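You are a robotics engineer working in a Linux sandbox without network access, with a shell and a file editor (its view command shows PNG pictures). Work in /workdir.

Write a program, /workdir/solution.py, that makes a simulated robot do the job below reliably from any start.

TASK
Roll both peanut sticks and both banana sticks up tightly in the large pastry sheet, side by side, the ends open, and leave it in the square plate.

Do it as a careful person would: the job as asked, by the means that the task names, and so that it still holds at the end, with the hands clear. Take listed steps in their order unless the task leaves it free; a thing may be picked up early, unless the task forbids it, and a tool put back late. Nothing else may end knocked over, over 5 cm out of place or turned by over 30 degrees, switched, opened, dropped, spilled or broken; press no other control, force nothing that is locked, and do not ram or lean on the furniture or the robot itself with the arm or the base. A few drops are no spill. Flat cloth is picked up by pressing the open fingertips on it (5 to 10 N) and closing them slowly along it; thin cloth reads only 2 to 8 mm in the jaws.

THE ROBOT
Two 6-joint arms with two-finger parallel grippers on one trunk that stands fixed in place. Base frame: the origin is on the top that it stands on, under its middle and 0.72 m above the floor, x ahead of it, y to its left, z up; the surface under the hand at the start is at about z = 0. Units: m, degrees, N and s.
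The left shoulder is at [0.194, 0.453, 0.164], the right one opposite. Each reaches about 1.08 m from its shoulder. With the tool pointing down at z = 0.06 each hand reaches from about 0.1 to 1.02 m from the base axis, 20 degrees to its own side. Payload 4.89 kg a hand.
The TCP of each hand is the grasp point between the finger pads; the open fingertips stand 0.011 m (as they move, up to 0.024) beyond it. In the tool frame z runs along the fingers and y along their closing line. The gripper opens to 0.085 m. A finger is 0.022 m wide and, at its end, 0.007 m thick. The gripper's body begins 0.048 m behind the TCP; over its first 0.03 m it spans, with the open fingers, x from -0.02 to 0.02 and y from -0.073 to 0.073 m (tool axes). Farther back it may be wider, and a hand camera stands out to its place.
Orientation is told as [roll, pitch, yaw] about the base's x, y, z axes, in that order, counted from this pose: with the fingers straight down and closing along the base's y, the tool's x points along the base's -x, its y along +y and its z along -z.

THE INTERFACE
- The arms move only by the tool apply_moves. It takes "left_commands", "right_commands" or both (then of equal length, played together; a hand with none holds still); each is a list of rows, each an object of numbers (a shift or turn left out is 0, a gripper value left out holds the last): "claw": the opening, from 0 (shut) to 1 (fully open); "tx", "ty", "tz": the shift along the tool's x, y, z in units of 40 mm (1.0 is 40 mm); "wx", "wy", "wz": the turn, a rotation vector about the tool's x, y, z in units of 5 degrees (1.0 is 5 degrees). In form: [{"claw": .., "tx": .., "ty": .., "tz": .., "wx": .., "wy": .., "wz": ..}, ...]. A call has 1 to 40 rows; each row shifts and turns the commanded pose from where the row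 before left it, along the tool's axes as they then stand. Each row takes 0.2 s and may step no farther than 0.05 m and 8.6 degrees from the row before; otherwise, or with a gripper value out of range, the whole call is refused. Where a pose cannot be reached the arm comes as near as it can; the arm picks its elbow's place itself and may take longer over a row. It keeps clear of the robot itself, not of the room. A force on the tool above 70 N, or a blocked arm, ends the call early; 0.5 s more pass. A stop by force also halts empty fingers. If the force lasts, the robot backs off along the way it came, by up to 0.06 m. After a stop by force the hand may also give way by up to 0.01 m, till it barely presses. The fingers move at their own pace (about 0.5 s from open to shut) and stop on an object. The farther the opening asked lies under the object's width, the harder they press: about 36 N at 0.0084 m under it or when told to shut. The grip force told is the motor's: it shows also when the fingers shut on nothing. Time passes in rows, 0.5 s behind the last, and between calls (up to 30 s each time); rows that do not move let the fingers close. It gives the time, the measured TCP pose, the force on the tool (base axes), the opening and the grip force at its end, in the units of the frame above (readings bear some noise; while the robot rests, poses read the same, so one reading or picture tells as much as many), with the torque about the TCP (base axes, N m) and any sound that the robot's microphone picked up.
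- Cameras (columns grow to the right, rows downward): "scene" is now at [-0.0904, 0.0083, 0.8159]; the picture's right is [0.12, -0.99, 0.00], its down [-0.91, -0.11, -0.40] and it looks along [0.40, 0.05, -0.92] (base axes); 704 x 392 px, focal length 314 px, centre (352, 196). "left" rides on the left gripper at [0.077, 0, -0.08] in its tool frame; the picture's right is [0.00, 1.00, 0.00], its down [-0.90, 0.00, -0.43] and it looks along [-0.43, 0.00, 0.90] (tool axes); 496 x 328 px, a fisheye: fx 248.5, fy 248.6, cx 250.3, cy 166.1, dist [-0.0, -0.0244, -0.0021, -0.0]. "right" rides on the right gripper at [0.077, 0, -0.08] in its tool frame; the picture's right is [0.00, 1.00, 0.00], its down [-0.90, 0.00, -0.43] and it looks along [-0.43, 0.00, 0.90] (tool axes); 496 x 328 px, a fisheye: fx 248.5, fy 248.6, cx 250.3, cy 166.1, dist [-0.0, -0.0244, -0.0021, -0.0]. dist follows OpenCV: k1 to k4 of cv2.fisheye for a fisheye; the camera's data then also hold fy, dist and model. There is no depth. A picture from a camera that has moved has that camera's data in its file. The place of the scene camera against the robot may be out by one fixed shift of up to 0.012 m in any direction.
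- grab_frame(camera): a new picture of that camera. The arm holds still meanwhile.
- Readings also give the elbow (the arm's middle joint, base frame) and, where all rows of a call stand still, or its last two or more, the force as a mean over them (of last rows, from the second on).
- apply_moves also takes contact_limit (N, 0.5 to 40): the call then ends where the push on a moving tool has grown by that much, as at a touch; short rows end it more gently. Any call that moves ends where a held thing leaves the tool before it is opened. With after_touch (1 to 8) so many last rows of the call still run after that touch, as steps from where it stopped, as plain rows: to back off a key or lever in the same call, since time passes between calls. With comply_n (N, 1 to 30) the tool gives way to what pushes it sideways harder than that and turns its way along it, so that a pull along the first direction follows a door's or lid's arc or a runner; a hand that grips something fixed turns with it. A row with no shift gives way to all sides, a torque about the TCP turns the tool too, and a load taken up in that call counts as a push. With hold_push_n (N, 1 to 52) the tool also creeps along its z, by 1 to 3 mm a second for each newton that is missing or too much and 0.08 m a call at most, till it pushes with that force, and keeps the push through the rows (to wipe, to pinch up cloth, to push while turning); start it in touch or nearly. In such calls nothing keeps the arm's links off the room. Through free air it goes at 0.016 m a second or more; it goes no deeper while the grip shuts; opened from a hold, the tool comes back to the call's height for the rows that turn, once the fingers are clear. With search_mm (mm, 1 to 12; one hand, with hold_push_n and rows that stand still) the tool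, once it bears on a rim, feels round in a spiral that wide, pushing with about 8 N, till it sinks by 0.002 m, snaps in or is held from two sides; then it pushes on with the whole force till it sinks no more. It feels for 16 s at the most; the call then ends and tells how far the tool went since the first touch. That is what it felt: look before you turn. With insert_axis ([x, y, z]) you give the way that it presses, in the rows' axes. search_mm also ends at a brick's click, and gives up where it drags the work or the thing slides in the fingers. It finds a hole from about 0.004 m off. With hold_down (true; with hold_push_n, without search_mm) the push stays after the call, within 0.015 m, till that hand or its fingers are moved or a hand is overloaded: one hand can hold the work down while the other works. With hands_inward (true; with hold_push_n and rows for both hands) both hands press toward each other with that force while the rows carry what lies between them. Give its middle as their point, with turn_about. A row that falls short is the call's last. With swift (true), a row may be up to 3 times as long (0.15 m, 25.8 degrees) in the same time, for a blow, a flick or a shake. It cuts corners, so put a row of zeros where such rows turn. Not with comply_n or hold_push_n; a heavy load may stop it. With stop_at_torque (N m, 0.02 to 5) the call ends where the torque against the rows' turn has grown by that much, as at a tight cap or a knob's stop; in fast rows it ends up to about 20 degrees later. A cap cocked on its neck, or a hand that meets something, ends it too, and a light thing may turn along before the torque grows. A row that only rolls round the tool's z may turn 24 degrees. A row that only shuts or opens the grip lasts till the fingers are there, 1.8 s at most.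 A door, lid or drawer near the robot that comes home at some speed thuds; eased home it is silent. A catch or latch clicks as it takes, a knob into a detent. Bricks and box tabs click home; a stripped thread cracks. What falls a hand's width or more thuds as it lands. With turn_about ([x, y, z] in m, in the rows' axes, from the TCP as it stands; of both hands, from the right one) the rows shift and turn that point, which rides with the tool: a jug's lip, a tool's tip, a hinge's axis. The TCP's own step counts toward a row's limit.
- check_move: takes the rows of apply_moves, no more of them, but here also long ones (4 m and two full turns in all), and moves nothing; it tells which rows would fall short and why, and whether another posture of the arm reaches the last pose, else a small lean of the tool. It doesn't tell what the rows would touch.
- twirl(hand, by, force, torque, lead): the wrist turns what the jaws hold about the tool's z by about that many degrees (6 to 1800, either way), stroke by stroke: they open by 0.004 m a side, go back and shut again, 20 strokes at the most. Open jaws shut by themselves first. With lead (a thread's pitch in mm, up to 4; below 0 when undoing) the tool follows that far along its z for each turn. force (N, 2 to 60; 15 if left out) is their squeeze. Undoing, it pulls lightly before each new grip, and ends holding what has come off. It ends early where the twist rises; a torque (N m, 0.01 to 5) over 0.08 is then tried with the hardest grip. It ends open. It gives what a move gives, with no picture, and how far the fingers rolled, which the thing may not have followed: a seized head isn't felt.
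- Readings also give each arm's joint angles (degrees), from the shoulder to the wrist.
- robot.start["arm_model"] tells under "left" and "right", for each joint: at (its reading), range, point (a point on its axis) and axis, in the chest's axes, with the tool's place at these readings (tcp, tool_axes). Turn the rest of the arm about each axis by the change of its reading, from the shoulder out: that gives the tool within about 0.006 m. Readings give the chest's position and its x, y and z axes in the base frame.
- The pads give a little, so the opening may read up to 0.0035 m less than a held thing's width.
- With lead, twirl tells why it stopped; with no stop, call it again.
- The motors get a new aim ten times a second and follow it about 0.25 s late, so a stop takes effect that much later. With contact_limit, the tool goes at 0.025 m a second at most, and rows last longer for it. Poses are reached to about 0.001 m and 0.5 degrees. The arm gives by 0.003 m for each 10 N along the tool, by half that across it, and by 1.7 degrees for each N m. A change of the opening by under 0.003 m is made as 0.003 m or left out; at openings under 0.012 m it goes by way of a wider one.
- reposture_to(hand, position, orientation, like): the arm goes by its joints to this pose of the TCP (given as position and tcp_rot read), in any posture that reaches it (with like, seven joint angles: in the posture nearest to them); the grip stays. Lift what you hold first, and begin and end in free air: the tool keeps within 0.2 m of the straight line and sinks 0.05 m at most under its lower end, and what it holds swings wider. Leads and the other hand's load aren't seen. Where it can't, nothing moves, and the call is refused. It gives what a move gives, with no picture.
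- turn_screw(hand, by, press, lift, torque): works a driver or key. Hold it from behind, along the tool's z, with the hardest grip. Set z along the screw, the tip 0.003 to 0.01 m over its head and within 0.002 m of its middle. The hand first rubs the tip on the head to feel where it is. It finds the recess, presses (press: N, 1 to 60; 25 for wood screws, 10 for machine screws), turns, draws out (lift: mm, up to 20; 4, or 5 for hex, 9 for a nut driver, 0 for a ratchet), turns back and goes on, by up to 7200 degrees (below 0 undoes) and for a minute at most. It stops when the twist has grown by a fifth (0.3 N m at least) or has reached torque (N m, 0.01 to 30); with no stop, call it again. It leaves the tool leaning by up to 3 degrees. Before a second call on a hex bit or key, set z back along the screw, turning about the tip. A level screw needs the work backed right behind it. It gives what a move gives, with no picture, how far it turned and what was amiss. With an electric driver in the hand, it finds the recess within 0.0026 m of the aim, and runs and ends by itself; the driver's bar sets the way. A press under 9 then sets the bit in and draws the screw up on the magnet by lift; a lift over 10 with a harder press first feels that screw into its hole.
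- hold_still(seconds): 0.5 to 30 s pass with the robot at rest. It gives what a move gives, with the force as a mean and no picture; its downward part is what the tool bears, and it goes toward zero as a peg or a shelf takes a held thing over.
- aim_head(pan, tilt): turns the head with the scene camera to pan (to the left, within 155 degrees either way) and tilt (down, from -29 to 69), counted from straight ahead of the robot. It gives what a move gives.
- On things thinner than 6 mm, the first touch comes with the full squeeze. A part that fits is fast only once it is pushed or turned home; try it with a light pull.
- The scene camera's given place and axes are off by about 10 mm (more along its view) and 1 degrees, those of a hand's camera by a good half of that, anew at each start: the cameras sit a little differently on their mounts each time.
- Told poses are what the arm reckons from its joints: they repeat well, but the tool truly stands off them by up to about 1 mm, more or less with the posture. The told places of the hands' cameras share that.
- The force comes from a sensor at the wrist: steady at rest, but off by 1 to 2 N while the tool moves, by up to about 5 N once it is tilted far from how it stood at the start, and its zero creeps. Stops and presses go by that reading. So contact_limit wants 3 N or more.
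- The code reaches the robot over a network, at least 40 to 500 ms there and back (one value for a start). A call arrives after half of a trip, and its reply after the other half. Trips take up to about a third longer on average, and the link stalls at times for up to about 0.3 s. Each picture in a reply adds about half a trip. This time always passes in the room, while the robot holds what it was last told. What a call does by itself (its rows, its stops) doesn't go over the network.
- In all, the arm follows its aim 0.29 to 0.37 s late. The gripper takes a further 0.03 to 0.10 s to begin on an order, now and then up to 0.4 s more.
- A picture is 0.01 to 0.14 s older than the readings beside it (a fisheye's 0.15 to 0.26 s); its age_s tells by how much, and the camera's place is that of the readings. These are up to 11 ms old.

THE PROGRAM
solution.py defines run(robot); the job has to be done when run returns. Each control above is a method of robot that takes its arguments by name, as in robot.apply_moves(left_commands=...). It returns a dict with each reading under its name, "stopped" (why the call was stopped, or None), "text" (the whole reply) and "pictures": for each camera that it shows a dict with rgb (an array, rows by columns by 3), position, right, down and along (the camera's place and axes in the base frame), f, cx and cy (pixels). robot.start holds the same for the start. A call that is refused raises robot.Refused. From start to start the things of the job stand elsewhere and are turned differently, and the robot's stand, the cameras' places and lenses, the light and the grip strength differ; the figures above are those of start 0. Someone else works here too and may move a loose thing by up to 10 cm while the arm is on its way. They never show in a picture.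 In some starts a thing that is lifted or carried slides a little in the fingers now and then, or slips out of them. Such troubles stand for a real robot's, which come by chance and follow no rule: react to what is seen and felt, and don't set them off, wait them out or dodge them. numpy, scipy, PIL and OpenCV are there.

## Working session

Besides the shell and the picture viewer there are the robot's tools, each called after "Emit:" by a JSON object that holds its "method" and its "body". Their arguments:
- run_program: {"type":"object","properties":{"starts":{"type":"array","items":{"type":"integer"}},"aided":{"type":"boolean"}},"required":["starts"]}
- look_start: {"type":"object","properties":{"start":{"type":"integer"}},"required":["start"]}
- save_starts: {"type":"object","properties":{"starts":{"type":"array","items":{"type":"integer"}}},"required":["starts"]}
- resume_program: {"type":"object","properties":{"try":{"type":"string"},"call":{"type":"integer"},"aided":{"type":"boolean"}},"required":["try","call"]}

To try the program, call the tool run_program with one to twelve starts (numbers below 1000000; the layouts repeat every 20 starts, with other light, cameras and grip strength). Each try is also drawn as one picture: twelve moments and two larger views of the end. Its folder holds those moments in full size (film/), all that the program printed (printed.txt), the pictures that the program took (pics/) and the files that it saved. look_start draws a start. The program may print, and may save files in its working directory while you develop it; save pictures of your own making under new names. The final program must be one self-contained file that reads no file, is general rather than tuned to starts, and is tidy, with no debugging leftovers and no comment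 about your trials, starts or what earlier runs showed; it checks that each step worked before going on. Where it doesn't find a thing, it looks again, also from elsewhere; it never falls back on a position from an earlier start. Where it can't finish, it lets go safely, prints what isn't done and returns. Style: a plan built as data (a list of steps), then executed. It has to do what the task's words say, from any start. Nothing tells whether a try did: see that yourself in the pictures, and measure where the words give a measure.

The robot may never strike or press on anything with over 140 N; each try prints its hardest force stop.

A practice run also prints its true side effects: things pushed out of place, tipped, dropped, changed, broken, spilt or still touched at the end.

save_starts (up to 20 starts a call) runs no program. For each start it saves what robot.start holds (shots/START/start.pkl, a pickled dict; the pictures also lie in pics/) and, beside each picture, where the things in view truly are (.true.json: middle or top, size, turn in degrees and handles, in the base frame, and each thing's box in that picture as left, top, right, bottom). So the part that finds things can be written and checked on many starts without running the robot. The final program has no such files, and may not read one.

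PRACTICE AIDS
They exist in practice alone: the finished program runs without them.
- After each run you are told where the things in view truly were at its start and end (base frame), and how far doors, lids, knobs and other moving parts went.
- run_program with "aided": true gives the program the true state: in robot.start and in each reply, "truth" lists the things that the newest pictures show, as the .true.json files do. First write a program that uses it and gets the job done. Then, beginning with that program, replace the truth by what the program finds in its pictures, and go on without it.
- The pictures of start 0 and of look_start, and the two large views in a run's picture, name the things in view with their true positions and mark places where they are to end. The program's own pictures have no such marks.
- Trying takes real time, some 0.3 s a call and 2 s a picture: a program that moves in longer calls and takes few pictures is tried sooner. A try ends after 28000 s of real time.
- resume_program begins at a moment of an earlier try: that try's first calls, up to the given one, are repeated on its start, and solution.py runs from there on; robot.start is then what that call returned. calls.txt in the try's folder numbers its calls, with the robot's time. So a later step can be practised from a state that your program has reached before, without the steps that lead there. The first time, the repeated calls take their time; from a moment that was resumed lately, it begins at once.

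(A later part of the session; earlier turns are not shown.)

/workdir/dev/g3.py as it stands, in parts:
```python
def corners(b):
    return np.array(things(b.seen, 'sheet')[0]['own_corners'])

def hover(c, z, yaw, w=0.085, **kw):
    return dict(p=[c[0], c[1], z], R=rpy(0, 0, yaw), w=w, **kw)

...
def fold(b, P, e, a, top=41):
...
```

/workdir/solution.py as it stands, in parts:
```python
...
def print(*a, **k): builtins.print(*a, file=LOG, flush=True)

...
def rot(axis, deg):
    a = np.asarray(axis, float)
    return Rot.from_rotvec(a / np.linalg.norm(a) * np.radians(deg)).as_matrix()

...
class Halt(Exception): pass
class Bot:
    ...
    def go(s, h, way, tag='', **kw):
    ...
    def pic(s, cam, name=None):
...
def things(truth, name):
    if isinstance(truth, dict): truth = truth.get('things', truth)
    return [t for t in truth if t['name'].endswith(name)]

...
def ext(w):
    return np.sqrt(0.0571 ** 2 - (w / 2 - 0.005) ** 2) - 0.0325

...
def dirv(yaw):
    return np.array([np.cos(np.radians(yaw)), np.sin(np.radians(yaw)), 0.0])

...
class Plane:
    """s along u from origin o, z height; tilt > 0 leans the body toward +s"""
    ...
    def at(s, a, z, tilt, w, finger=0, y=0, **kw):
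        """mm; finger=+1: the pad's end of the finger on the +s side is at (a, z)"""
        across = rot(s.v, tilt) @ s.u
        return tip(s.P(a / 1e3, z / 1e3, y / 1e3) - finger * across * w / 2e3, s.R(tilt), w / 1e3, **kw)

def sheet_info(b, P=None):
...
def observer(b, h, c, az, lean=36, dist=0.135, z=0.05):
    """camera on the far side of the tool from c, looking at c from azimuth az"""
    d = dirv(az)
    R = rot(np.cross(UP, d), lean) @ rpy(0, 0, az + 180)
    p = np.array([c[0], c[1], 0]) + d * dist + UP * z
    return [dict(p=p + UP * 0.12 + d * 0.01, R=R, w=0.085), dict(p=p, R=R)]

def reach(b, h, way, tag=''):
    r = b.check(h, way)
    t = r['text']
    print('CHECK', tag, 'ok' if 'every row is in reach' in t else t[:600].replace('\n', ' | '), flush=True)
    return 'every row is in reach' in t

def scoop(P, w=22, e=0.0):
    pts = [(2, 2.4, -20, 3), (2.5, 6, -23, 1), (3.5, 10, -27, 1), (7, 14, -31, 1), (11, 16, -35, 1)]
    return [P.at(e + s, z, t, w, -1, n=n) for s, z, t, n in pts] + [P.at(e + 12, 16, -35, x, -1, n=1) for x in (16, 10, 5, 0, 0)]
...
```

```bash
cd /workdir && cat dev/lib.py && cat dev/e22.py
```

```text
import time, json, pickle
import numpy as np
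import cv2
from scipy.spatial.transform import Rotation as Rot

import builtins
LOG = open('log.txt', 'w')
def print(*a, **k): builtins.print(*a, file=LOG, flush=True)

R0 = np.diag([-1.0, 1.0, -1.0])
UP = np.array([0, 0, 1.0])

def rpy(r=0, p=0, y=0):
    return Rot.from_euler('xyz', [r, p, y], degrees=True).as_matrix() @ R0

def rot(axis, deg):
    a = np.asarray(axis, float)
    return Rot.from_rotvec(a / np.linalg.norm(a) * np.radians(deg)).as_matrix()

def unit(v):
    v = np.asarray(v, float)
    return v / np.linalg.norm(v)

class Halt(Exception): pass

class Bot:
    def __init__(s, robot):
        s.r = robot
        s.last = robot.start
        s.cmd = {}
        s.truth = {}
        for h in ('left', 'right'):
            s.sync(h)
        s.n = 0
    def pose(s, h):
        return np.array(s.last[h + '_position'], float), rpy(*s.last[h + '_tcp_rot'])
    def sync(s, h):
        s.cmd[h] = s.pose(h)
    def rows(s, h, way, start=None):
        """way: list of dicts p,R,w,step,deg,n"""
        p0, Ra = start or s.cmd[h]
        out = []
        for w in way:
            p1 = np.array(w.get('p', p0), float); Rb = w.get('R', Ra)
            rv = Rot.from_matrix(Ra.T @ Rb).as_rotvec()
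            n = w.get('n') or max(1, int(np.ceil(max(np.linalg.norm(p1 - p0) / w.get('step', 0.04), np.degrees(np.linalg.norm(rv)) / w.get('deg', 8.0)) - 1e-6)))
            Rc = Ra
            for i in range(n):
                t = Rc.T @ (p1 - p0) / n / 0.04
                a = np.degrees(rv) / n / 5
                row = dict(tx=t[0], ty=t[1], tz=t[2], wx=a[0], wy=a[1], wz=a[2])
                if 'w' in w:
                    ww = w['w']
                    if 'w0' in w: ww = w['w0'] + (w['w'] - w['w0']) * (i + 1) / n
                    row['claw'] = min(1.0, max(0.0, ww / 0.085))
                out.append({k: float(v) for k, v in row.items()})
                Rc = Rc @ Rot.from_rotvec(rv / n).as_matrix()
            p0, Ra = p1, Rb
        return out, (p0, Ra)
    def go(s, h, way, tag='', **kw):
        if isinstance(way, dict): way = [way]
        rows, end = s.rows(h, way)
        t0 = time.time()
        for i in range(0, len(rows), 40):
            s.last = s.r.apply_moves(**{h + '_commands': rows[i:i + 40]}, **kw)
            s.n += 1
            if s.last['stopped']: break
        if s.last['stopped'] or kw.get('hold_push_n') or kw.get('comply_n') or np.linalg.norm(s.last[h + '_contact_force']) < 2.5 and np.linalg.norm(s.pose(h)[0] - end[0]) > 0.0008: s.sync(h)
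        else: s.cmd[h] = end
        p, R = s.pose(h)
        L = s.last
        if 'short' in L['text']:
            print('SHORT:', [l for l in L['text'].split('\n') if 'short' in l]); s.sync(h)
        print(f"[{s.n}] {tag} {h} rows={len(rows)} t={L['time_s']} real={time.time()-t0:.1f} p={np.round(p,4)} err={np.round((p-end[0])*1000,1)} rot={L[h+'_tcp_rot']} F={L[h+'_contact_force']} T={L[h+'_torque']} w={L[h+'_width']} gf={L[h+'_finger_force']} {L['stopped'] or ''}", flush=True)
        if 'short by' in L['text'] or 'its limit' in (L['stopped'] or '') or 'blocked' in (L['stopped'] or ''): raise Halt(tag)
        return s.last
    def go2(s, wl, wr, tag='', **kw):
        rl, el = s.rows('left', wl); rr, er = s.rows('right', wr)
        n = max(len(rl), len(rr))
        rl += [{'tx': 0.0}] * (n - len(rl)); rr += [{'tx': 0.0}] * (n - len(rr))
        t0 = time.time()
        for i in range(0, n, 40):
            s.last = s.r.apply_moves(left_commands=rl[i:i + 40], right_commands=rr[i:i + 40], **kw)
            s.n += 1
            if s.last['stopped']: break
        L = s.last
        for h, e in (('left', el), ('right', er)):
            if s.last['stopped'] or kw.get('hold_push_n'): s.sync(h)
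            else: s.cmd[h] = e
            p, R = s.pose(h)
            print(f"[{s.n}] {tag} {h} rows={n} t={L['time_s']} real={time.time()-t0:.1f} p={np.round(p,4)} err={np.round((p-e[0])*1000,1)} rot={L[h+'_tcp_rot']} F={L[h+'_contact_force']} w={L[h+'_width']} gf={L[h+'_finger_force']} stop={L['stopped']}", flush=True)
        if 'short by' in L['text'] or L['stopped']: raise Halt(L['text'])
        return s.last
    def check(s, h, way, start=None):
        rows, end = s.rows(h, [dict(w, n=1) for w in way])
        r = s.r.check_move(**{h + '_commands': rows}); s.n += 1
        return r
    def pic(s, cam, name=None):
        t0 = time.time()
        r = s.r.grab_frame(camera=cam); s.n += 1
        p = r['pictures'][cam]
        s.seen = r.get('truth')
        if name:
            cv2.imwrite(name + '.png', p['rgb'][:, :, ::-1])
            pickle.dump((p, s.seen), open(name + '.pkl', 'wb'))
        return p

def things(truth, name):
    if isinstance(truth, dict): truth = truth.get('things', truth)
    return [t for t in truth if t['name'].endswith(name)]

def show(truth):
    if not truth: return
    for t in things(truth, 'stick') + things(truth, 'sheet'):
        print('    ', {k: v for k, v in t.items() if k not in ('box', 'size')})

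def ext(w):
    return np.sqrt(0.0571 ** 2 - (w / 2 - 0.005) ** 2) - 0.0325

def tip(p, R, w, **kw):
    """waypoint with the middle between the fingertips' ends at p"""
    return dict(p=np.asarray(p, float) - R[:, 2] * ext(w), R=R, w=w, **kw)

def shut(p, R, w0, w1, n):
    return [tip(p, R, w0 + (w1 - w0) * (i + 1) / n, n=1) for i in range(n)]

def dirv(yaw):
    return np.array([np.cos(np.radians(yaw)), np.sin(np.radians(yaw)), 0.0])

def leaning(p, yaw, lean, w, **kw):
    """tool leaning along dirv(yaw); the fingers' low corners at p"""
    R = rot(UP, yaw) @ rot([0, 1, 0], lean) @ R0
    return tip(np.asarray(p) + dirv(yaw) * 0.003 + R[:, 0] * 0.011, R, w, **kw)

def side_view(b, c, lean=36):
    Rl = rot([1, 0, 0], -lean) @ rpy(0, 0, -90)
    b.go('left', [dict(p=c + [0.03, 0.17, 0.16], R=rpy(0, 0, -90), w=0.085), dict(p=c + [0.0, 0.135, 0.045], R=Rl)], 'side')

class Plane:
    """s along u from origin o, z height; tilt > 0 leans the body toward +s"""
    def __init__(s, o, yaw, cam=90):
        s.o = np.array([o[0], o[1], 0.0]); s.u = dirv(yaw); s.v = dirv(yaw + 90); s.yaw = yaw; s.cam = cam
    def R(s, tilt):
        return rot(s.v, tilt) @ rpy(0, 0, s.yaw + s.cam)
    def P(s, a, z, y=0):
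        return s.o + s.u * a + s.v * y + UP * z
    def at(s, a, z, tilt, w, finger=0, y=0, **kw):
        """mm; finger=+1: the pad's end of the finger on the +s side is at (a, z)"""
        across = rot(s.v, tilt) @ s.u
        return tip(s.P(a / 1e3, z / 1e3, y / 1e3) - finger * across * w / 2e3, s.R(tilt), w / 1e3, **kw)

def sheet_info(b, P=None):
    for t in things(b.seen or [], 'sheet'):
        C = np.array(t['own_corners'])
        if P: C = np.c_[(C - P.o) @ P.u, (C - P.o) @ P.v, C[:, 2]]
        print('    sheet', np.round(C * 1000).astype(int).tolist(), 'top', t['top_z'], 'open', t['lies_open'])
    o = []
    for t in things(b.seen or [], 'stick'):
        c = np.array(t['centre'])
        if P: c = np.array([(c - P.o) @ P.u, (c - P.o) @ P.v, c[2]])
        o.append((t['name'][0], *np.round(c * 1000).astype(int).tolist(), t['yaw'], t['tilt']))
    print('    ', o)

def observer(b, h, c, az, lean=36, dist=0.135, z=0.05):
    """camera on the far side of the tool from c, looking at c from azimuth az"""
    d = dirv(az)
    R = rot(np.cross(UP, d), lean) @ rpy(0, 0, az + 180)
    p = np.array([c[0], c[1], 0]) + d * dist + UP * z
    return [dict(p=p + UP * 0.12 + d * 0.01, R=R, w=0.085), dict(p=p, R=R)]

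def reach(b, h, way, tag=''):
    r = b.check(h, way)
    t = r['text']
    print('CHECK', tag, 'ok' if 'every row is in reach' in t else t[:600].replace('\n', ' | '), flush=True)
    return 'every row is in reach' in t

def scoop(P, w=22, e=0.0):
    pts = [(2, 2.4, -20, 3), (2.5, 6, -23, 1), (3.5, 10, -27, 1), (7, 14, -31, 1), (11, 16, -35, 1)]
    return [P.at(e + s, z, t, w, -1, n=n) for s, z, t, n in pts] + [P.at(e + 12, 16, -35, x, -1, n=1) for x in (16, 10, 5, 0, 0)]
def run(robot):
    b = Bot(robot)
    def frame():
        b.pic('left')
        C = np.array(things(b.seen, 'sheet')[0]['own_corners']); o = np.argsort(C[:, 1])
        eA = C[o[:2]].mean(0); eB = C[o[2:]].mean(0); u = eA - eB
        return Plane(eB, np.degrees(np.arctan2(u[1], u[0])), cam=90)
    def look(n):
        b.pic('left', 'l' + n); sheet_info(b, P)
    P = frame()
    for i, (t0, push, w) in enumerate([(-3, 3, 22), (-3, 6, 22), (-1, 3, 22), (-6, 4, 22), (-2, 10, 22)]):
        print('TRIAL', i, t0, push)
        b.go('left', [P.at(-4, 60, t0, w, -1), P.at(-4, 14, t0, w, -1), P.at(-4, 9.5, t0, w, -1, step=0.003)], 'down')
        b.go('left', [dict(n=2)], 'press', hold_push_n=3)
        p, R = b.cmd['left']
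        b.go('left', [dict(p=p + P.u * (4 + push + 1) / 1e3, n=4)], 'push', hold_push_n=3)
        look(f'{i}a')
        p, R = b.cmd['left']
        q = p + R[:, 2] * ext(w / 1e3) - rot(P.v, t0) @ P.u * w / 2e3
        s, z = (q - P.o) @ P.u * 1e3, q[2] * 1e3
        print('pad at', s, z)
        b.go('left', [P.at(s + ds, z + dz, t, w, -1, n=1) for ds, dz, t in ((0, 2, t0 - 2), (0.5, 4.5, -10), (1, 7, -17), (2, 9, -23))], 'rise')
        look(f'{i}b')
        b.go('left', [P.at(s + ds, z + dz, t, w, -1, n=1) for ds, dz, t in ((5, 12, -30), (9, 14, -35))] + [P.at(s + 10, z + 14, -35, x, -1, n=1) for x in (16, 10, 5, 0, 0)], 'shut')
        look(f'{i}c')
        b.go('left', [P.at(s + 10, z + 14, -35, 22, -1, n=2), P.at(-8, z + 8, -25, 22, -1, n=3), P.at(20, 80, 0, 40)], 'reset')
        P = frame(); sheet_info(b, P)
    # ruck across, then the plain scoop
    R = rpy(0, 0, P.yaw)
    q = P.P(0.014, 0.008)
    b.go('left', [tip(q + UP * 0.07, R, 0.05), tip(q + UP * 0.006, R, 0.05, step=0.03), tip(q + UP * 0.0005, R, 0.05, step=0.003)], 'down')
    b.go('left', [dict(n=2)], 'press', hold_push_n=6)
    b.go('left', [dict(w0=0.05, w=0.034, n=4)], 'gather', hold_push_n=6)
    look('5a')
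    b.go('left', [tip(q + UP * 0.04, R, 0.034, step=0.02), P.at(-6, 40, -20, 22, -1)], 'up')
    look('5b')
    b.go('left', [P.at(-6, 11, -20, 22, -1, step=0.01)] + [P.at(s, z + 8.5, t, 22, -1, n=n) for s, z, t, n in [(2, 2.4, -20, 3), (2.5, 6, -23, 1), (3.5, 10, -27, 1), (7, 14, -31, 1), (11, 16, -35, 1)]] + [P.at(12, 24, -35, x, -1, n=1) for x in (16, 10, 5, 0, 0)], 'scoop')
    look('5c')
```

```bash
cd /workdir && cat dev/g3.py
```

```text
def corners(b):
    return np.array(things(b.seen, 'sheet')[0]['own_corners'])

def hover(c, z, yaw, w=0.085, **kw):
    return dict(p=[c[0], c[1], z], R=rpy(0, 0, yaw), w=w, **kw)

def spin(y0, y1, deg=23):
    n = int(np.ceil(abs(y1 - y0) / 90))
    return [dict(R=rpy(0, 0, y0 + (y1 - y0) * (i + 1) / n), deg=deg) for i in range(n)]

def fold(b, P, e, a, top=41):
    b.go('left', [P.at(e + 5, 70, -10, 22), P.at(e - 6, 30, -20, 22, -1), P.at(e - 5, 8, -20, 22, -1, step=0.02)], 'to edge')
    b.go('left', [P.at(e - 5, 2.3, -20, 22, -1, n=2)] + scoop(P, e=e), 'scoop')
    r = a - e - 11
    way = [P.at(a - r * np.cos(np.radians(t)), 9 + r * np.sin(np.radians(t)), -35 + (t - 7) * 0.45, 0, n=1) for t in (15, 27, 39, 51, 63, 75, 88)]
    r -= top - 11
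    z0 = np.interp(r, [30, 45], [52, 47]); last = np.degrees(np.arccos((z0 - top) / r)); s0 = a + r * np.sin(np.radians(last))
    for tilt_end in (33, 26, 20, 14):
        if reach(b, 'left', [P.at(a, 70, 0, 0), P.at(s0 + 3, z0, tilt_end + 1, 0)], f'tilt {tilt_end}'): break
    ts = np.linspace(0, last, 7)[1:]
    way += [P.at(a + r * np.sin(np.radians(t)), top + r * np.cos(np.radians(t)), 2 + t / last * (tilt_end - 2), 0, n=1) for t in ts]
    b.go('left', way, 'arc')
    b.go('left', [P.at(s0, z0, tilt_end, 7, 1, n=1), P.at(s0, z0, tilt_end, 14, 1, n=1), P.at(s0 - 8, z0 + 9, tilt_end / 2, 28, -1, n=3), P.at(s0 - 8, 62, 0, 40, -1, n=3)], 'open')

def clasp(b, P, m, off, g, lo):
    L = b.go('left', [P.at(m + off, 55, 0, 52), P.at(m + off, 12, 0, 52, step=0.012), P.at(m + off * 0.6, 12, 0, 46, n=1), P.at(m + off * 0.1, 12, 0, 40, n=1), P.at(m + off * 0.1, 12, 0, g, n=3)], 'grip')
    for _ in range(3):
        f = L['left_finger_force']
        if f >= lo: break
        g2 = g - np.clip((lo + 1.5 - f) / 3.5, 0.5, 1.5)
        L = b.go('left', [P.at(m + off * 0.1, 12, 0, g + 4, n=2), P.at(m + off * 0.1, 12, 0, g2, n=3)], f'regrip {g2:.1f}'); g = g2
    return g

def run(robot):
    try: job(robot)
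    except Halt as e: print('HALT', e); builtins.print('HALT', e)

def job(robot):
    b = Bot(robot)
    b.seen = robot.start['truth']
    C = corners(b); c = C.mean(0); d = C[3] - C[0]; psi = np.degrees(np.arctan2(d[1], d[0]))
    plate = np.array([t for t in b.seen if t['name'] == 'plate'][0]['top'])
    LAY = [(.181,.062),(.267,.051),(.248,0),(.25,.001),(.199,.058),(.249,.034),(.244,.005),(.184,.05),(.246,.063),(.235,-.003),(.25,.043),(.243,.052),(.269,.002),(.221,-.03),(.203,-.035),(.235,-.013),(.256,.012),(.249,.003),(.235,-.007),(.251,-.006)]
    lay = int(np.argmin(np.linalg.norm(np.array(LAY) - c[:2], axis=1)))
    a, D = {0: (88, 16), 4: (76, 8), 7: (80, 16), 10: (84, 8), 12: (72, 16), 13: (92, 8), 14: (76, 16), 15: (88, 8), 16: (84, 16), 17: (80, 8), 18: (92, 16), 19: (72, 8)}.get(lay, (84, 12))
    print('layout', lay, 'c', c, 'psi', psi, 'a', a, 'D', D)
    robot.aim_head(pan=60, tilt=60)
    p = b.pose('left')[0]
    way = []
    if p[1] > 0.72:
        p = p + [0, 0.07 * (p[2] < 0.38), 0]; way.append(dict(p=p))
        p = np.r_[p[:2], 0.47]; way.append(dict(p=p))
    way += [dict(p=[0.42, 0.5, max(p[2], 0.26)]), dict(p=[0.38, 0.25, 0.26])]
    b.go2(way, [dict(p=[0.28, -0.19, 0.34], R=rpy(0, 0, -20))])
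    park = [dict(p=[0.06 + 0.285 * np.cos(np.radians(t)), -0.42 + 0.285 * np.sin(np.radians(t)), 0.34], R=rpy(0, 0, -20)) for t in (65, 85, 105, 125, 145)]
    if reach(b, 'right', park, 'park'): b.go('right', park, 'park')
    else: b.go('right', [dict(p=[0.42, -0.42, 0.5], R=rpy(0, 0, -20))] + [dict(p=[0.06 + 0.33 * np.cos(np.radians(t)), -0.42 + 0.33 * np.sin(np.radians(t)), 0.5], R=rpy(0, 0, t / 3)) for t in (-30, -60, -90, -115, -135)], 'park2')
    print(b.last['right_joint angles'], b.last['right_elbow'])
    b.go('left', hover(c, 0.2, psi))
    b.pic('left', 'v_cal0')
    b.go('left', spin(psi, psi - 180)); b.pic('left', 'v_cal1')
    b.go('left', spin(psi - 180, psi - 93) + [dict(p=[c[0], c[1], 0.15])]); b.pic('left', 'v_cal2')
    # twist
    c1 = c - dirv(psi + 90) * 0.016
    Q = rot(UP, 90)[:2, :2]
    f = np.r_[np.linalg.solve(np.eye(2) - Q, c1[:2] - Q @ c[:2]), 0.008]
    R = rpy(0, 0, psi - 93); w = 0.05
    b.go('left', [tip(f + UP * 0.03, R, w), tip(f + UP * 0.006, R, w, step=0.03), tip(f + UP * 0.0003, R, w, step=0.003)], 'down')
    b.go('left', [dict(n=2)], 'press', hold_push_n=6)
    p, R = b.cmd['left']
    b.go('left', [dict(R=rot(UP, 95.5) @ R, n=12)], 'twist', hold_push_n=6)
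    b.go('left', [tip(f + UP * 0.04, rpy(0, 0, psi), w, step=0.02), hover(c, 0.17, psi)], 'up')
    b.pic('left', 'v_twist'); sheet_info(b)
    C = corners(b)
    o = np.argsort(C[:, 1]); eA = C[o[:2]].mean(0); eB = C[o[2:]].mean(0)
    u = unit((eB - eA) * [1, 1, 0]); th = np.degrees(np.arctan2(u[1], u[0]))
    edge = ((c - dirv(psi + 90) * 0.102) - eA) @ u * 1000
    print('th-psi', th - psi, 'overhang', edge)
    P = Plane(eA, th, cam=-90); yaw = th - 90
    # stack
    for k, kind in enumerate(('peanut stick', 'banana stick')):
        m = np.mean([t['centre'] for t in things(robot.start['truth'], kind)], 0); ys = things(robot.start['truth'], kind)[0]['yaw']
        for L in (20, 28, 36, 44):
            if reach(b, 'left', [leaning([m[0], m[1] + 0.005, 0.07], ys, L, 0.085), leaning([m[0], m[1] + 0.005, 0.006], ys, L, 0.085)], f'lean {L}'): break
        b.go('left', [leaning([m[0] + 0.03, m[1] - 0.05, 0.12], ys, L, 0.085), leaning([m[0], m[1], 0.07], ys, L, 0.085)], 'over')
        b.pic('left', f'v_tray{k}'); sheet_info(b)
        pair = things(b.seen, kind)
        m = np.mean([t['centre'] for t in pair], 0); m[2] = 0.0062; ys = (pair[0]['yaw'] + 90) % 180 - 90; g = (0.031, 0.030)[k]
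        b.go('left', [leaning(m + [0, 0, 0.025], ys, L, 0.066), leaning(m, ys, L, 0.066, step=0.01)] + [leaning(m, ys, L, w, n=1) for w in np.linspace(0.062, 0.034, 7)] + [leaning(m, ys, L, g, n=3)], 'gather')
        q = P.P((a + 16) / 1e3, 0.0117 + 0.016 * k)
        b.go('left', [leaning(m + [0, 0, 0.05], ys, L, g, step=0.015), leaning(q + [0, 0, 0.035], yaw, L, g)], 'carry')
        b.pic('left', f'v_carry{k}')
        b.go('left', [leaning(q, yaw, L, g, step=0.01), dict(n=1), leaning(q, yaw, L, 0.038, n=3), leaning(q + [0, 0, 0.05], yaw, L, 0.038, step=0.015)], 'place')
        b.go('left', hover(q, 0.13, yaw)); b.pic('left', f'v_stack{k}'); sheet_info(b, P)
    m = a + 16
    b.go('left', [P.at(m, 50, 0, 39), P.at(m, 11.5, 0, 39, step=0.01), dict(n=1), P.at(m, 11.5, 0, 35, n=1), P.at(m, 11.5, 0, 31.8, n=2)], 'square')
    b.go('left', [P.at(m, 11.5, 0, 39, n=2), P.at(m, 60, 0, 39, step=0.016)], 'leave')
    fold(b, P, 0, a)
    b.go('left', hover(P.P(m / 1e3, 0), 0.14, yaw)); b.pic('left', 'v_foldA'); sheet_info(b, P)
    # air turn
    g = clasp(b, P, m, np.interp(a, [72, 90], [-2, 4]), 32.3, 5)
    tail = 198 - a
    Z = tail + 28
    P2 = Plane(c - dirv(psi + 90) * 0.114, psi + 90, cam=90)
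    mf = tail - 17
    x = lambda h: mf - h - D
    b.go('left', [P.at(m + 1, 20, 0, g, n=1), P.at(m + 15, 60, 0, g, n=2), P.at(m + 15, Z, 0, g, n=3)], 'lift')
    b.pic('left', 'v_lift'); sheet_info(b, P)
    b.go('left', spin(yaw, psi - 180, 18) + [P2.at(x(tail - 8) - 22, Z, 0, g, step=0.03), dict(n=2)], 'turn')
    b.pic('left', 'v_turn'); sheet_info(b, P2)
    way = [P2.at(x(tail - 8) - 22, 12 + tail - 5, 0, g, n=1), P2.at(x(tail - 18), 12 + tail - 18, 0, g, n=2), P2.at(x(20), 32, 0, g, step=0.018),
           P2.at(mf - 8 - 0.6 * D, 20, 0, g, n=2), P2.at(mf - 3 - 0.3 * D, 15, 0, g, n=1), P2.at(mf, 12.3, 0, g, n=2)]
    b.go('left', way, 'lay')
    P = P2; m = mf
    b.pic('left', 'v_down'); sheet_info(b, P)
    b.go('left', [P.at(m, 12, 0, 42, n=2), P.at(m, 60, 0, 42, step=0.016), hover(P.P(0.07, 0), 0.14, psi - 180)], 'release')
    b.pic('left', 'v_lay'); sheet_info(b, P)
    C = corners(b); e = min(((C[:2].mean(0) - P.o) @ P.u), ((C[2:].mean(0) - P.o) @ P.u)) * 1000
    print('tail end', e)
    fold(b, P, e, m - 16.5, top=42)
    b.go('left', hover(P.P(m / 1e3, 0), 0.14, psi - 180)); b.pic('left', 'v_foldB'); sheet_info(b, P)
    g = clasp(b, P, m, np.interp(a, [72, 90], [5, 1]), 33.4, 6)
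    D = Plane(plate - dirv(33) * 0.012, 213, cam=90)
    b.go('left', [P.at(m, 20, 0, g, n=1), P.at(m, 100, 0, g, n=3), dict(R=D.R(0), deg=23), D.at(0, 100, 0, g)], 'carry')
    b.pic('left', 'v_plate')
    b.go('left', [D.at(0, 25, 0, g), D.at(0, 7.8, 0, g, step=0.008)], 'down')
    b.go('left', [D.at(0, 7.8, 0, 42, n=2), D.at(0, 60, 0, 42, step=0.015), dict(p=D.P(0, 0.15), w=0.085)], 'release')
    b.pic('left', 'v_end'); sheet_info(b, D)
    way = observer(b, 'left', D.o, 123, lean=36, dist=0.135, z=0.065)
    if reach(b, 'left', way, 'obs'):
        b.go('left', way, 'observer'); b.pic('left', 's50')
```

```bash
cd /workdir && cat dev/side.py && cd runs/027_start6 && python3 ../../dev/side.py /tmp/a.png 3 100 400 60 328 1.6 l0a.png l0b.png l0c.png l1a.png l1b.png l1c.png l4a.png l4b.png l4c.png
```

```text
import sys, cv2, numpy as np, os
# side.py out cols x0 x1 y0 y1 scale files (pictures are turned upright)
out, cols = sys.argv[1], int(sys.argv[2]); x0,x1,y0,y1=map(int,sys.argv[3:7]); sc=float(sys.argv[7])
ims=[]
for f in sys.argv[8:]:
    im=cv2.imread(f)
    if im is None: continue
    im=im[::-1,::-1][y0:y1,x0:x1]
    im=cv2.resize(im,None,fx=sc,fy=sc,interpolation=cv2.INTER_CUBIC)
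    cv2.putText(im,os.path.basename(f)[:-4],(4,16),0,0.55,(0,255,255),2)
    ims.append(im)
while len(ims)%cols: ims.append(ims[0]*0)
cv2.imwrite(out,np.vstack([np.hstack(ims[i:i+cols]) for i in range(0,len(ims),cols)]))
```

View /tmp/a.png

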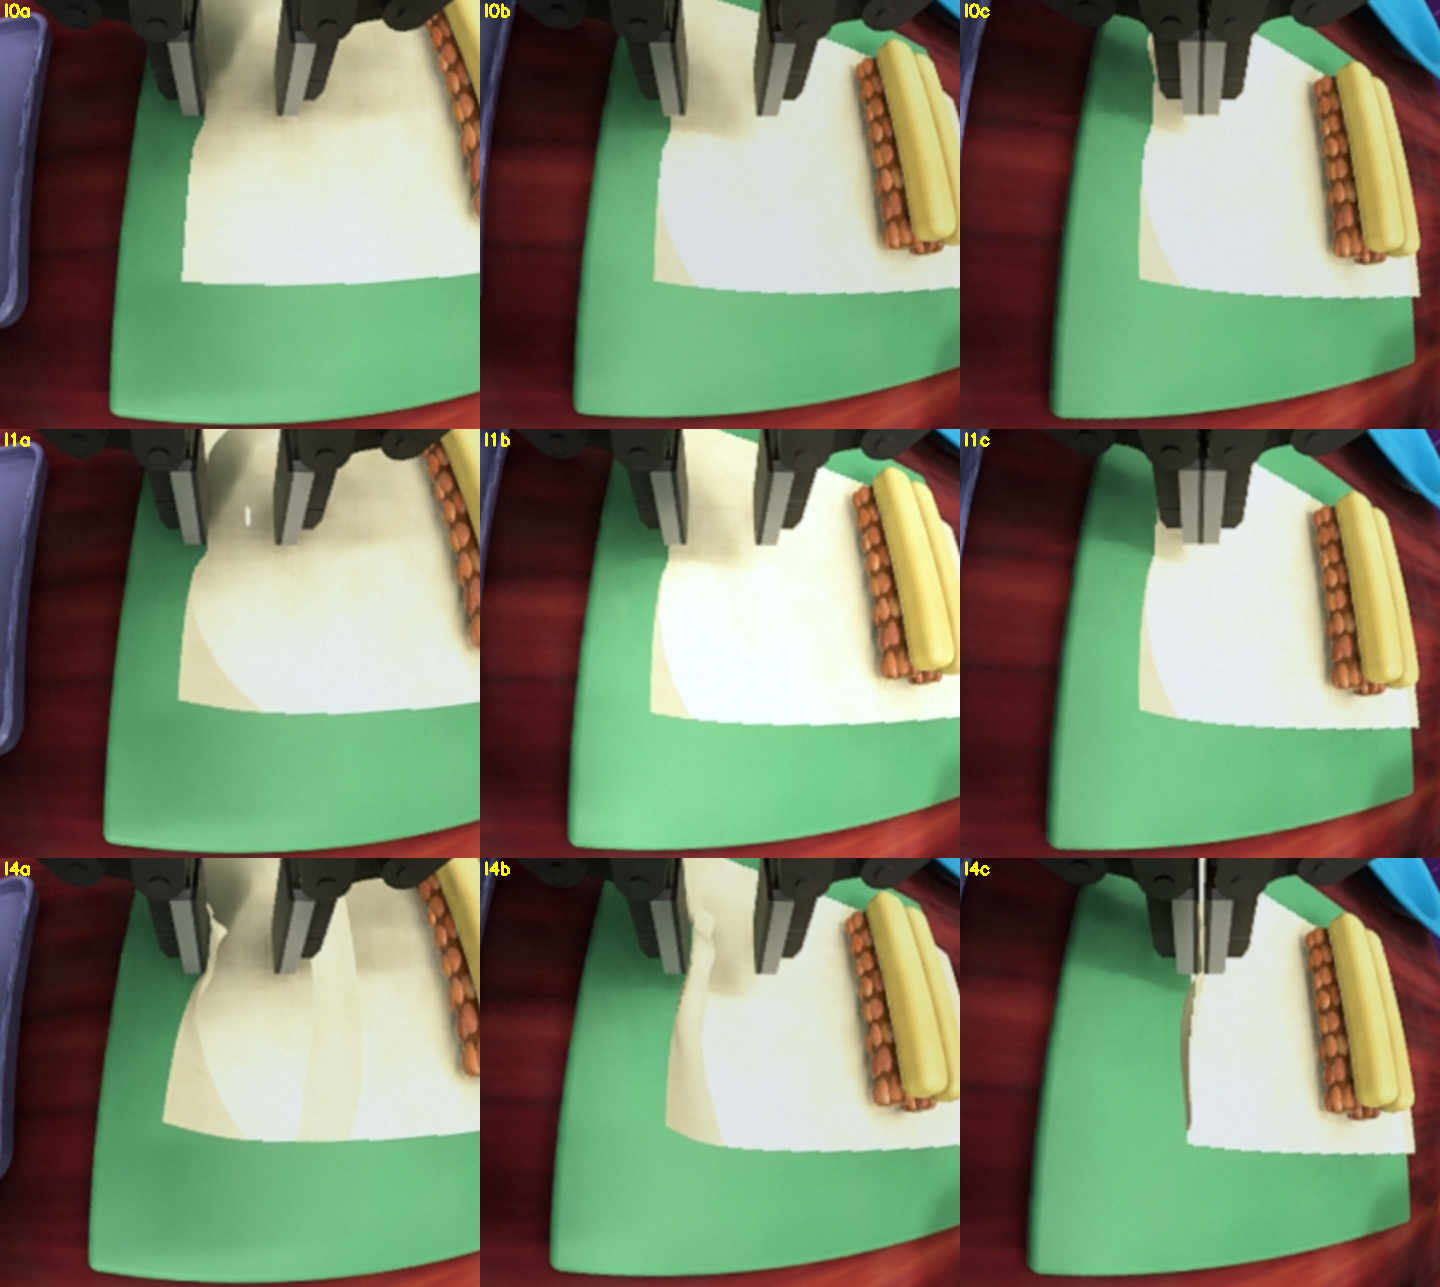

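```bash
cd /workdir && python3 - <<'E'
s=open('dev/g3.py').read()
head=s[:s.index('def fold(')]
clasp=s[s.index('def clasp('):s.index('def job(')]
job=s[s.index('def job('):s.index('    # stack')]
job=job.replace("""    a, D = {0: (88, 16), 4: (76, 8), 7: (80, 16), 10: (84, 8), 12: (72, 16), 13: (92, 8), 14: (76, 16), 15: (88, 8), 16: (84, 16), 17: (80, 8), 18: (92, 16), 19: (72, 8)}.get(lay, (84, 12))
    print('layout', lay, 'c', c, 'psi', psi, 'a', a, 'D', D)
""","""    V = {0: (-2, 22, 10, 4, 0), 4: (-2, 22, 14, 4, 0), 7: (-2, 22, 18, 5, 0), 10: (-2, 22, 10, 0, 1), 12: (-2, 22, 14, 0, 1), 13: (-2, 14, 14, 4, 0),
         14: (-5, 22, 14, 4, 0), 15: (0, 22, 14, 4, 0), 16: (1, 34, 14, 4, 2), 17: (-2, 36, 16, 4, 0), 18: (-2, 22, 22, 6, 0), 19: (-4, 14, 18, 5, 0)}.get(lay, (-2, 22, 16, 4, 0))
    a = 72
    print('layout', lay, 'c', c, 'psi', psi, 'a', a, 'V', V)
""").replace("    P = Plane(eA, th, cam=-90); yaw = th - 90\n","    P = Plane(eB, th - 180, cam=90); yaw = th - 90\n")
stack=s[s.index('    # stack'):s.index('    fold(b, P, 0, a)')]
new='''
def over(b, P, a, r, top, t0):
    """r: free length from the stack's foot to the pinch"""
    way = [P.at(a - r * np.cos(np.radians(t)), 9 + r * np.sin(np.radians(t)), t0 + (t - 7) * (1.5 - t0) / 81, 0, n=1) for t in (15, 27, 39, 51, 63, 75, 88)]
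    r -= top - 11
    z0 = np.interp(r, [30, 45], [52, 47]); last = np.degrees(np.arccos((z0 - top) / r)); s0 = a + r * np.sin(np.radians(last))
    for tilt_end in (33, 26, 20, 14, 8):
        if reach(b, 'left', [P.at(a, 70, 0, 0), P.at(s0 + 3, z0, tilt_end + 1, 0)], f'tilt {tilt_end}'): break
    ts = np.linspace(0, last, 7)[1:]
    way += [P.at(a + r * np.sin(np.radians(t)), top + r * np.cos(np.radians(t)), 2 + t / last * (tilt_end - 2), 0, n=1) for t in ts]
    b.go('left', way, 'arc')
    b.go('left', [P.at(s0, z0, tilt_end, 7, 1, n=1), P.at(s0, z0, tilt_end, 14, 1, n=1), P.at(s0 - 8, z0 + 9, tilt_end / 2, 28, -1, n=3), P.at(s0 - 8, 62, 0, 40, -1, n=3)], 'open')

def nudge(b, P, e, V, name):
    t0, w, d, dz, mode = V
    b.go('left', [P.at(e - 4, 60, t0, w, -1), P.at(e - 4, 14, t0, w, -1), P.at(e - 4, 9.5, t0, w, -1, step=0.003)], 'down')
    b.go('left', [dict(n=2)], 'press', hold_push_n=3)
    p, R = b.cmd['left']
    if mode == 2:
        w1 = w - 4 - d
        b.go('left', [dict(p=p + P.u * (4 + d) / 2e3, w0=w / 1e3, w=w1 / 1e3, n=5)], 'push', hold_push_n=4); w = w1
    else: b.go('left', [dict(p=p + P.u * (4 + d + 1) / 1e3, n=int(np.ceil((d + 5) / 3.8)))], 'push', hold_push_n=3)
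    b.pic('left', name + 'a'); sheet_info(b, P)
    p, R = b.cmd['left']
    q = p + R[:, 2] * ext(w / 1e3) - rot(P.v, t0) @ P.u * w / 2e3
    s, z = (q - P.o) @ P.u * 1e3, q[2] * 1e3
    print('pad at', s, z)
    ws = list(np.linspace(w, 0, int(np.ceil(w / 5.5)) + 1)[1:]) + [0]
    if mode == 1:
        b.go('left', [P.at(s + ds, z + dz, t, w, -1, n=1) for ds, dz, t in ((0, 2, t0 - 2), (0.5, 4.5, -10), (1, 7, -17), (2, 9, -23))], 'rise')
        b.pic('left', name + 'b')
        L = b.go('left', [P.at(s + ds, z + dz, t, w, -1, n=1) for ds, dz, t in ((5, 12, -30), (9, 14, -35))] + [P.at(s + 10, z + 14, -35, x, -1, n=1) for x in ws], 'shut')
    else:
        b.go('left', [P.at(s + 1.5, z + dz, -4, w, -1, n=2)], 'rise')
        b.pic('left', name + 'b')
        L = b.go('left', [P.at(s + 3, z + dz, -4, x, -1, n=1) for x in ws], 'shut')
    b.pic('left', name + 'c'); sheet_info(b, P)
    return L['left_width']
'''
rest='''    for i in range(3):
        w = nudge(b, P, 0, V, f'n{i}')
        print('NUDGE', i, V, w)
        if w > 0.0004: break
        b.go('left', [dict(w=0.022, n=2), P.at(20, 70, 0, 22)], 'again')
        V = (-2, 22, V[2] + 4, 5, 0)
    else: raise Halt('no edge')
    over(b, P, a, a - 9, 41, -35 if V[4] == 1 else -4)
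    b.go('left', hover(P.P(m / 1e3, 0), 0.14, yaw)); b.pic('left', 'v_foldA'); sheet_info(b, P)
    C = corners(b); e = max(((C[:2].mean(0) - P.o) @ P.u), ((C[2:].mean(0) - P.o) @ P.u)) * 1000
    ms = np.mean([(np.array(t['centre']) - P.o) @ P.u for t in things(b.seen, 'stick')] or [m / 1e3]) * 1000
    print('tail end', e, 'stack', ms)
    P = Plane(P.P(e / 1e3, 0), th, cam=-90); m = e - ms
    b.go('left', [P.at(5, 70, -10, 22), P.at(-6, 30, -20, 22, -1), P.at(-5, 8, -20, 22, -1, step=0.02)], 'to edge')
    b.go('left', [P.at(-5, 2.3, -20, 22, -1, n=2)] + scoop(P), 'scoop')
    over(b, P, m - 16.5, m - 16.5 - 11, 42, -35)
    b.go('left', hover(P.P(m / 1e3, 0), 0.14, yaw)); b.pic('left', 'v_foldB'); sheet_info(b, P)
    g = clasp(b, P, m, 5, 33.4, 6)
    D = Plane(plate - dirv(33) * 0.012, 33, cam=-90)
    b.go('left', [P.at(m, 20, 0, g, n=1), P.at(m, 70, 0, g, n=3), dict(R=D.R(0), deg=23), D.at(0, 70, 0, g)], 'carry')
    b.pic('left', 'v_plate')
    b.go('left', [D.at(0, 25, 0, g), D.at(0, 7.8, 0, g, step=0.008)], 'down')
    b.go('left', [D.at(0, 7.8, 0, 42, n=2), D.at(0, 60, 0, 42, step=0.015), dict(p=D.P(0, 0.12), w=0.085)], 'release')
    b.pic('left', 'v_end'); sheet_info(b, D)
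    way = observer(b, 'left', D.o, 123, lean=20, dist=0.09, z=0.09)[1:]
    if reach(b, 'left', way, 'obs'):
        b.go('left', way, 'observer'); b.pic('left', 's50')
'''
open('dev/g4.py','w').write(head+new+'\n'+clasp+job+stack+rest)
E
cat dev/mk.sh; dev/mk.sh dev/g4.py 2>&1 || dev/mk.sh g4.py; python3 -m py_compile solution.py && tail -60 solution.py | head -30; cat dev/brief.py
```

```text
#!/bin/bash
cd /workdir/dev && cat lib.py "$@" > ../solution.py && python3 -m py_compile ../solution.py && date
cat: dev/g4.py: No such file or directory
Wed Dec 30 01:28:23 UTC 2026
    Q = rot(UP, 90)[:2, :2]
    f = np.r_[np.linalg.solve(np.eye(2) - Q, c1[:2] - Q @ c[:2]), 0.008]
    R = rpy(0, 0, psi - 93); w = 0.05
    b.go('left', [tip(f + UP * 0.03, R, w), tip(f + UP * 0.006, R, w, step=0.03), tip(f + UP * 0.0003, R, w, step=0.003)], 'down')
    b.go('left', [dict(n=2)], 'press', hold_push_n=6)
    p, R = b.cmd['left']
    b.go('left', [dict(R=rot(UP, 95.5) @ R, n=12)], 'twist', hold_push_n=6)
    b.go('left', [tip(f + UP * 0.04, rpy(0, 0, psi), w, step=0.02), hover(c, 0.17, psi)], 'up')
    b.pic('left', 'v_twist'); sheet_info(b)
    C = corners(b)
    o = np.argsort(C[:, 1]); eA = C[o[:2]].mean(0); eB = C[o[2:]].mean(0)
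    u = unit((eB - eA) * [1, 1, 0]); th = np.degrees(np.arctan2(u[1], u[0]))
    edge = ((c - dirv(psi + 90) * 0.102) - eA) @ u * 1000
    print('th-psi', th - psi, 'overhang', edge)
    P = Plane(eB, th - 180, cam=90); yaw = th - 90
    # stack
    for k, kind in enumerate(('peanut stick', 'banana stick')):
        m = np.mean([t['centre'] for t in things(robot.start['truth'], kind)], 0); ys = things(robot.start['truth'], kind)[0]['yaw']
        for L in (20, 28, 36, 44):
            if reach(b, 'left', [leaning([m[0], m[1] + 0.005, 0.07], ys, L, 0.085), leaning([m[0], m[1] + 0.005, 0.006], ys, L, 0.085)], f'lean {L}'): break
        b.go('left', [leaning([m[0] + 0.03, m[1] - 0.05, 0.12], ys, L, 0.085), leaning([m[0], m[1], 0.07], ys, L, 0.085)], 'over')
        b.pic('left', f'v_tray{k}'); sheet_info(b)
        pair = things(b.seen, kind)
        m = np.mean([t['centre'] for t in pair], 0); m[2] = 0.0062; ys = (pair[0]['yaw'] + 90) % 180 - 90; g = (0.031, 0.030)[k]
        b.go('left', [leaning(m + [0, 0, 0.025], ys, L, 0.066), leaning(m, ys, L, 0.066, step=0.01)] + [leaning(m, ys, L, w, n=1) for w in np.linspace(0.062, 0.034, 7)] + [leaning(m, ys, L, g, n=3)], 'gather')
        q = P.P((a + 16) / 1e3, 0.0117 + 0.016 * k)
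        b.go('left', [leaning(m + [0, 0, 0.05], ys, L, g, step=0.015), leaning(q + [0, 0, 0.035], yaw, L, g)], 'carry')
        b.pic('left', f'v_carry{k}')
        b.go('left', [leaning(q, yaw, L, g, step=0.01), dict(n=1), leaning(q, yaw, L, 0.038, n=3), leaning(q + [0, 0, 0.05], yaw, L, 0.038, step=0.015)], 'place')
        b.go('left', hover(q, 0.13, yaw)); b.pic('left', f'v_stack{k}'); sheet_info(b, P)
import sys,re
for d in sys.argv[1:]:
    L=open(d+'/log.txt').read().split('\n')
    print('==',d[5:],re.sub(r'c \[.*\] psi','psi',L[0])[:70], [l[:60] for l in L if l.startswith('th-psi')])
    on=False;tag=''
    for i,l in enumerate(L):
        if '] leave' in l: on=True
        if not on: continue
        m=re.match(r'\[\d+\] (.*?) ?left .* F=(\[.*?\]) .*w=([\d.]+) gf=([\d.]+) (.*)',l)
        if m:
            tag=m[1]
            if tag.startswith(('grip','regrip','scoop','carry','lift','lay')) or m[5].strip(): print(f'  {tag} w={float(m[3])*1000:.1f} f={m[4]}'+(' F='+m[2] if abs(eval(m[2])[2])>3 else '')+(' '+m[5][:60] if m[5].strip() else ''),end=';')
        elif l.startswith('    sheet'):
            c=eval(l[10:l.index(' top')]); st=eval(L[i+1].strip()) if L[i+1].startswith('     [') else []
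            print('\n   @'+tag,' '.join(f'({a},{b},{z})' for a,b,z in c),'|',' '.join(f'{t[0]}{t[1]},{t[3]}'+(f'/{t[5]}' if t[5]>5 else '') for t in st))
    print()
```

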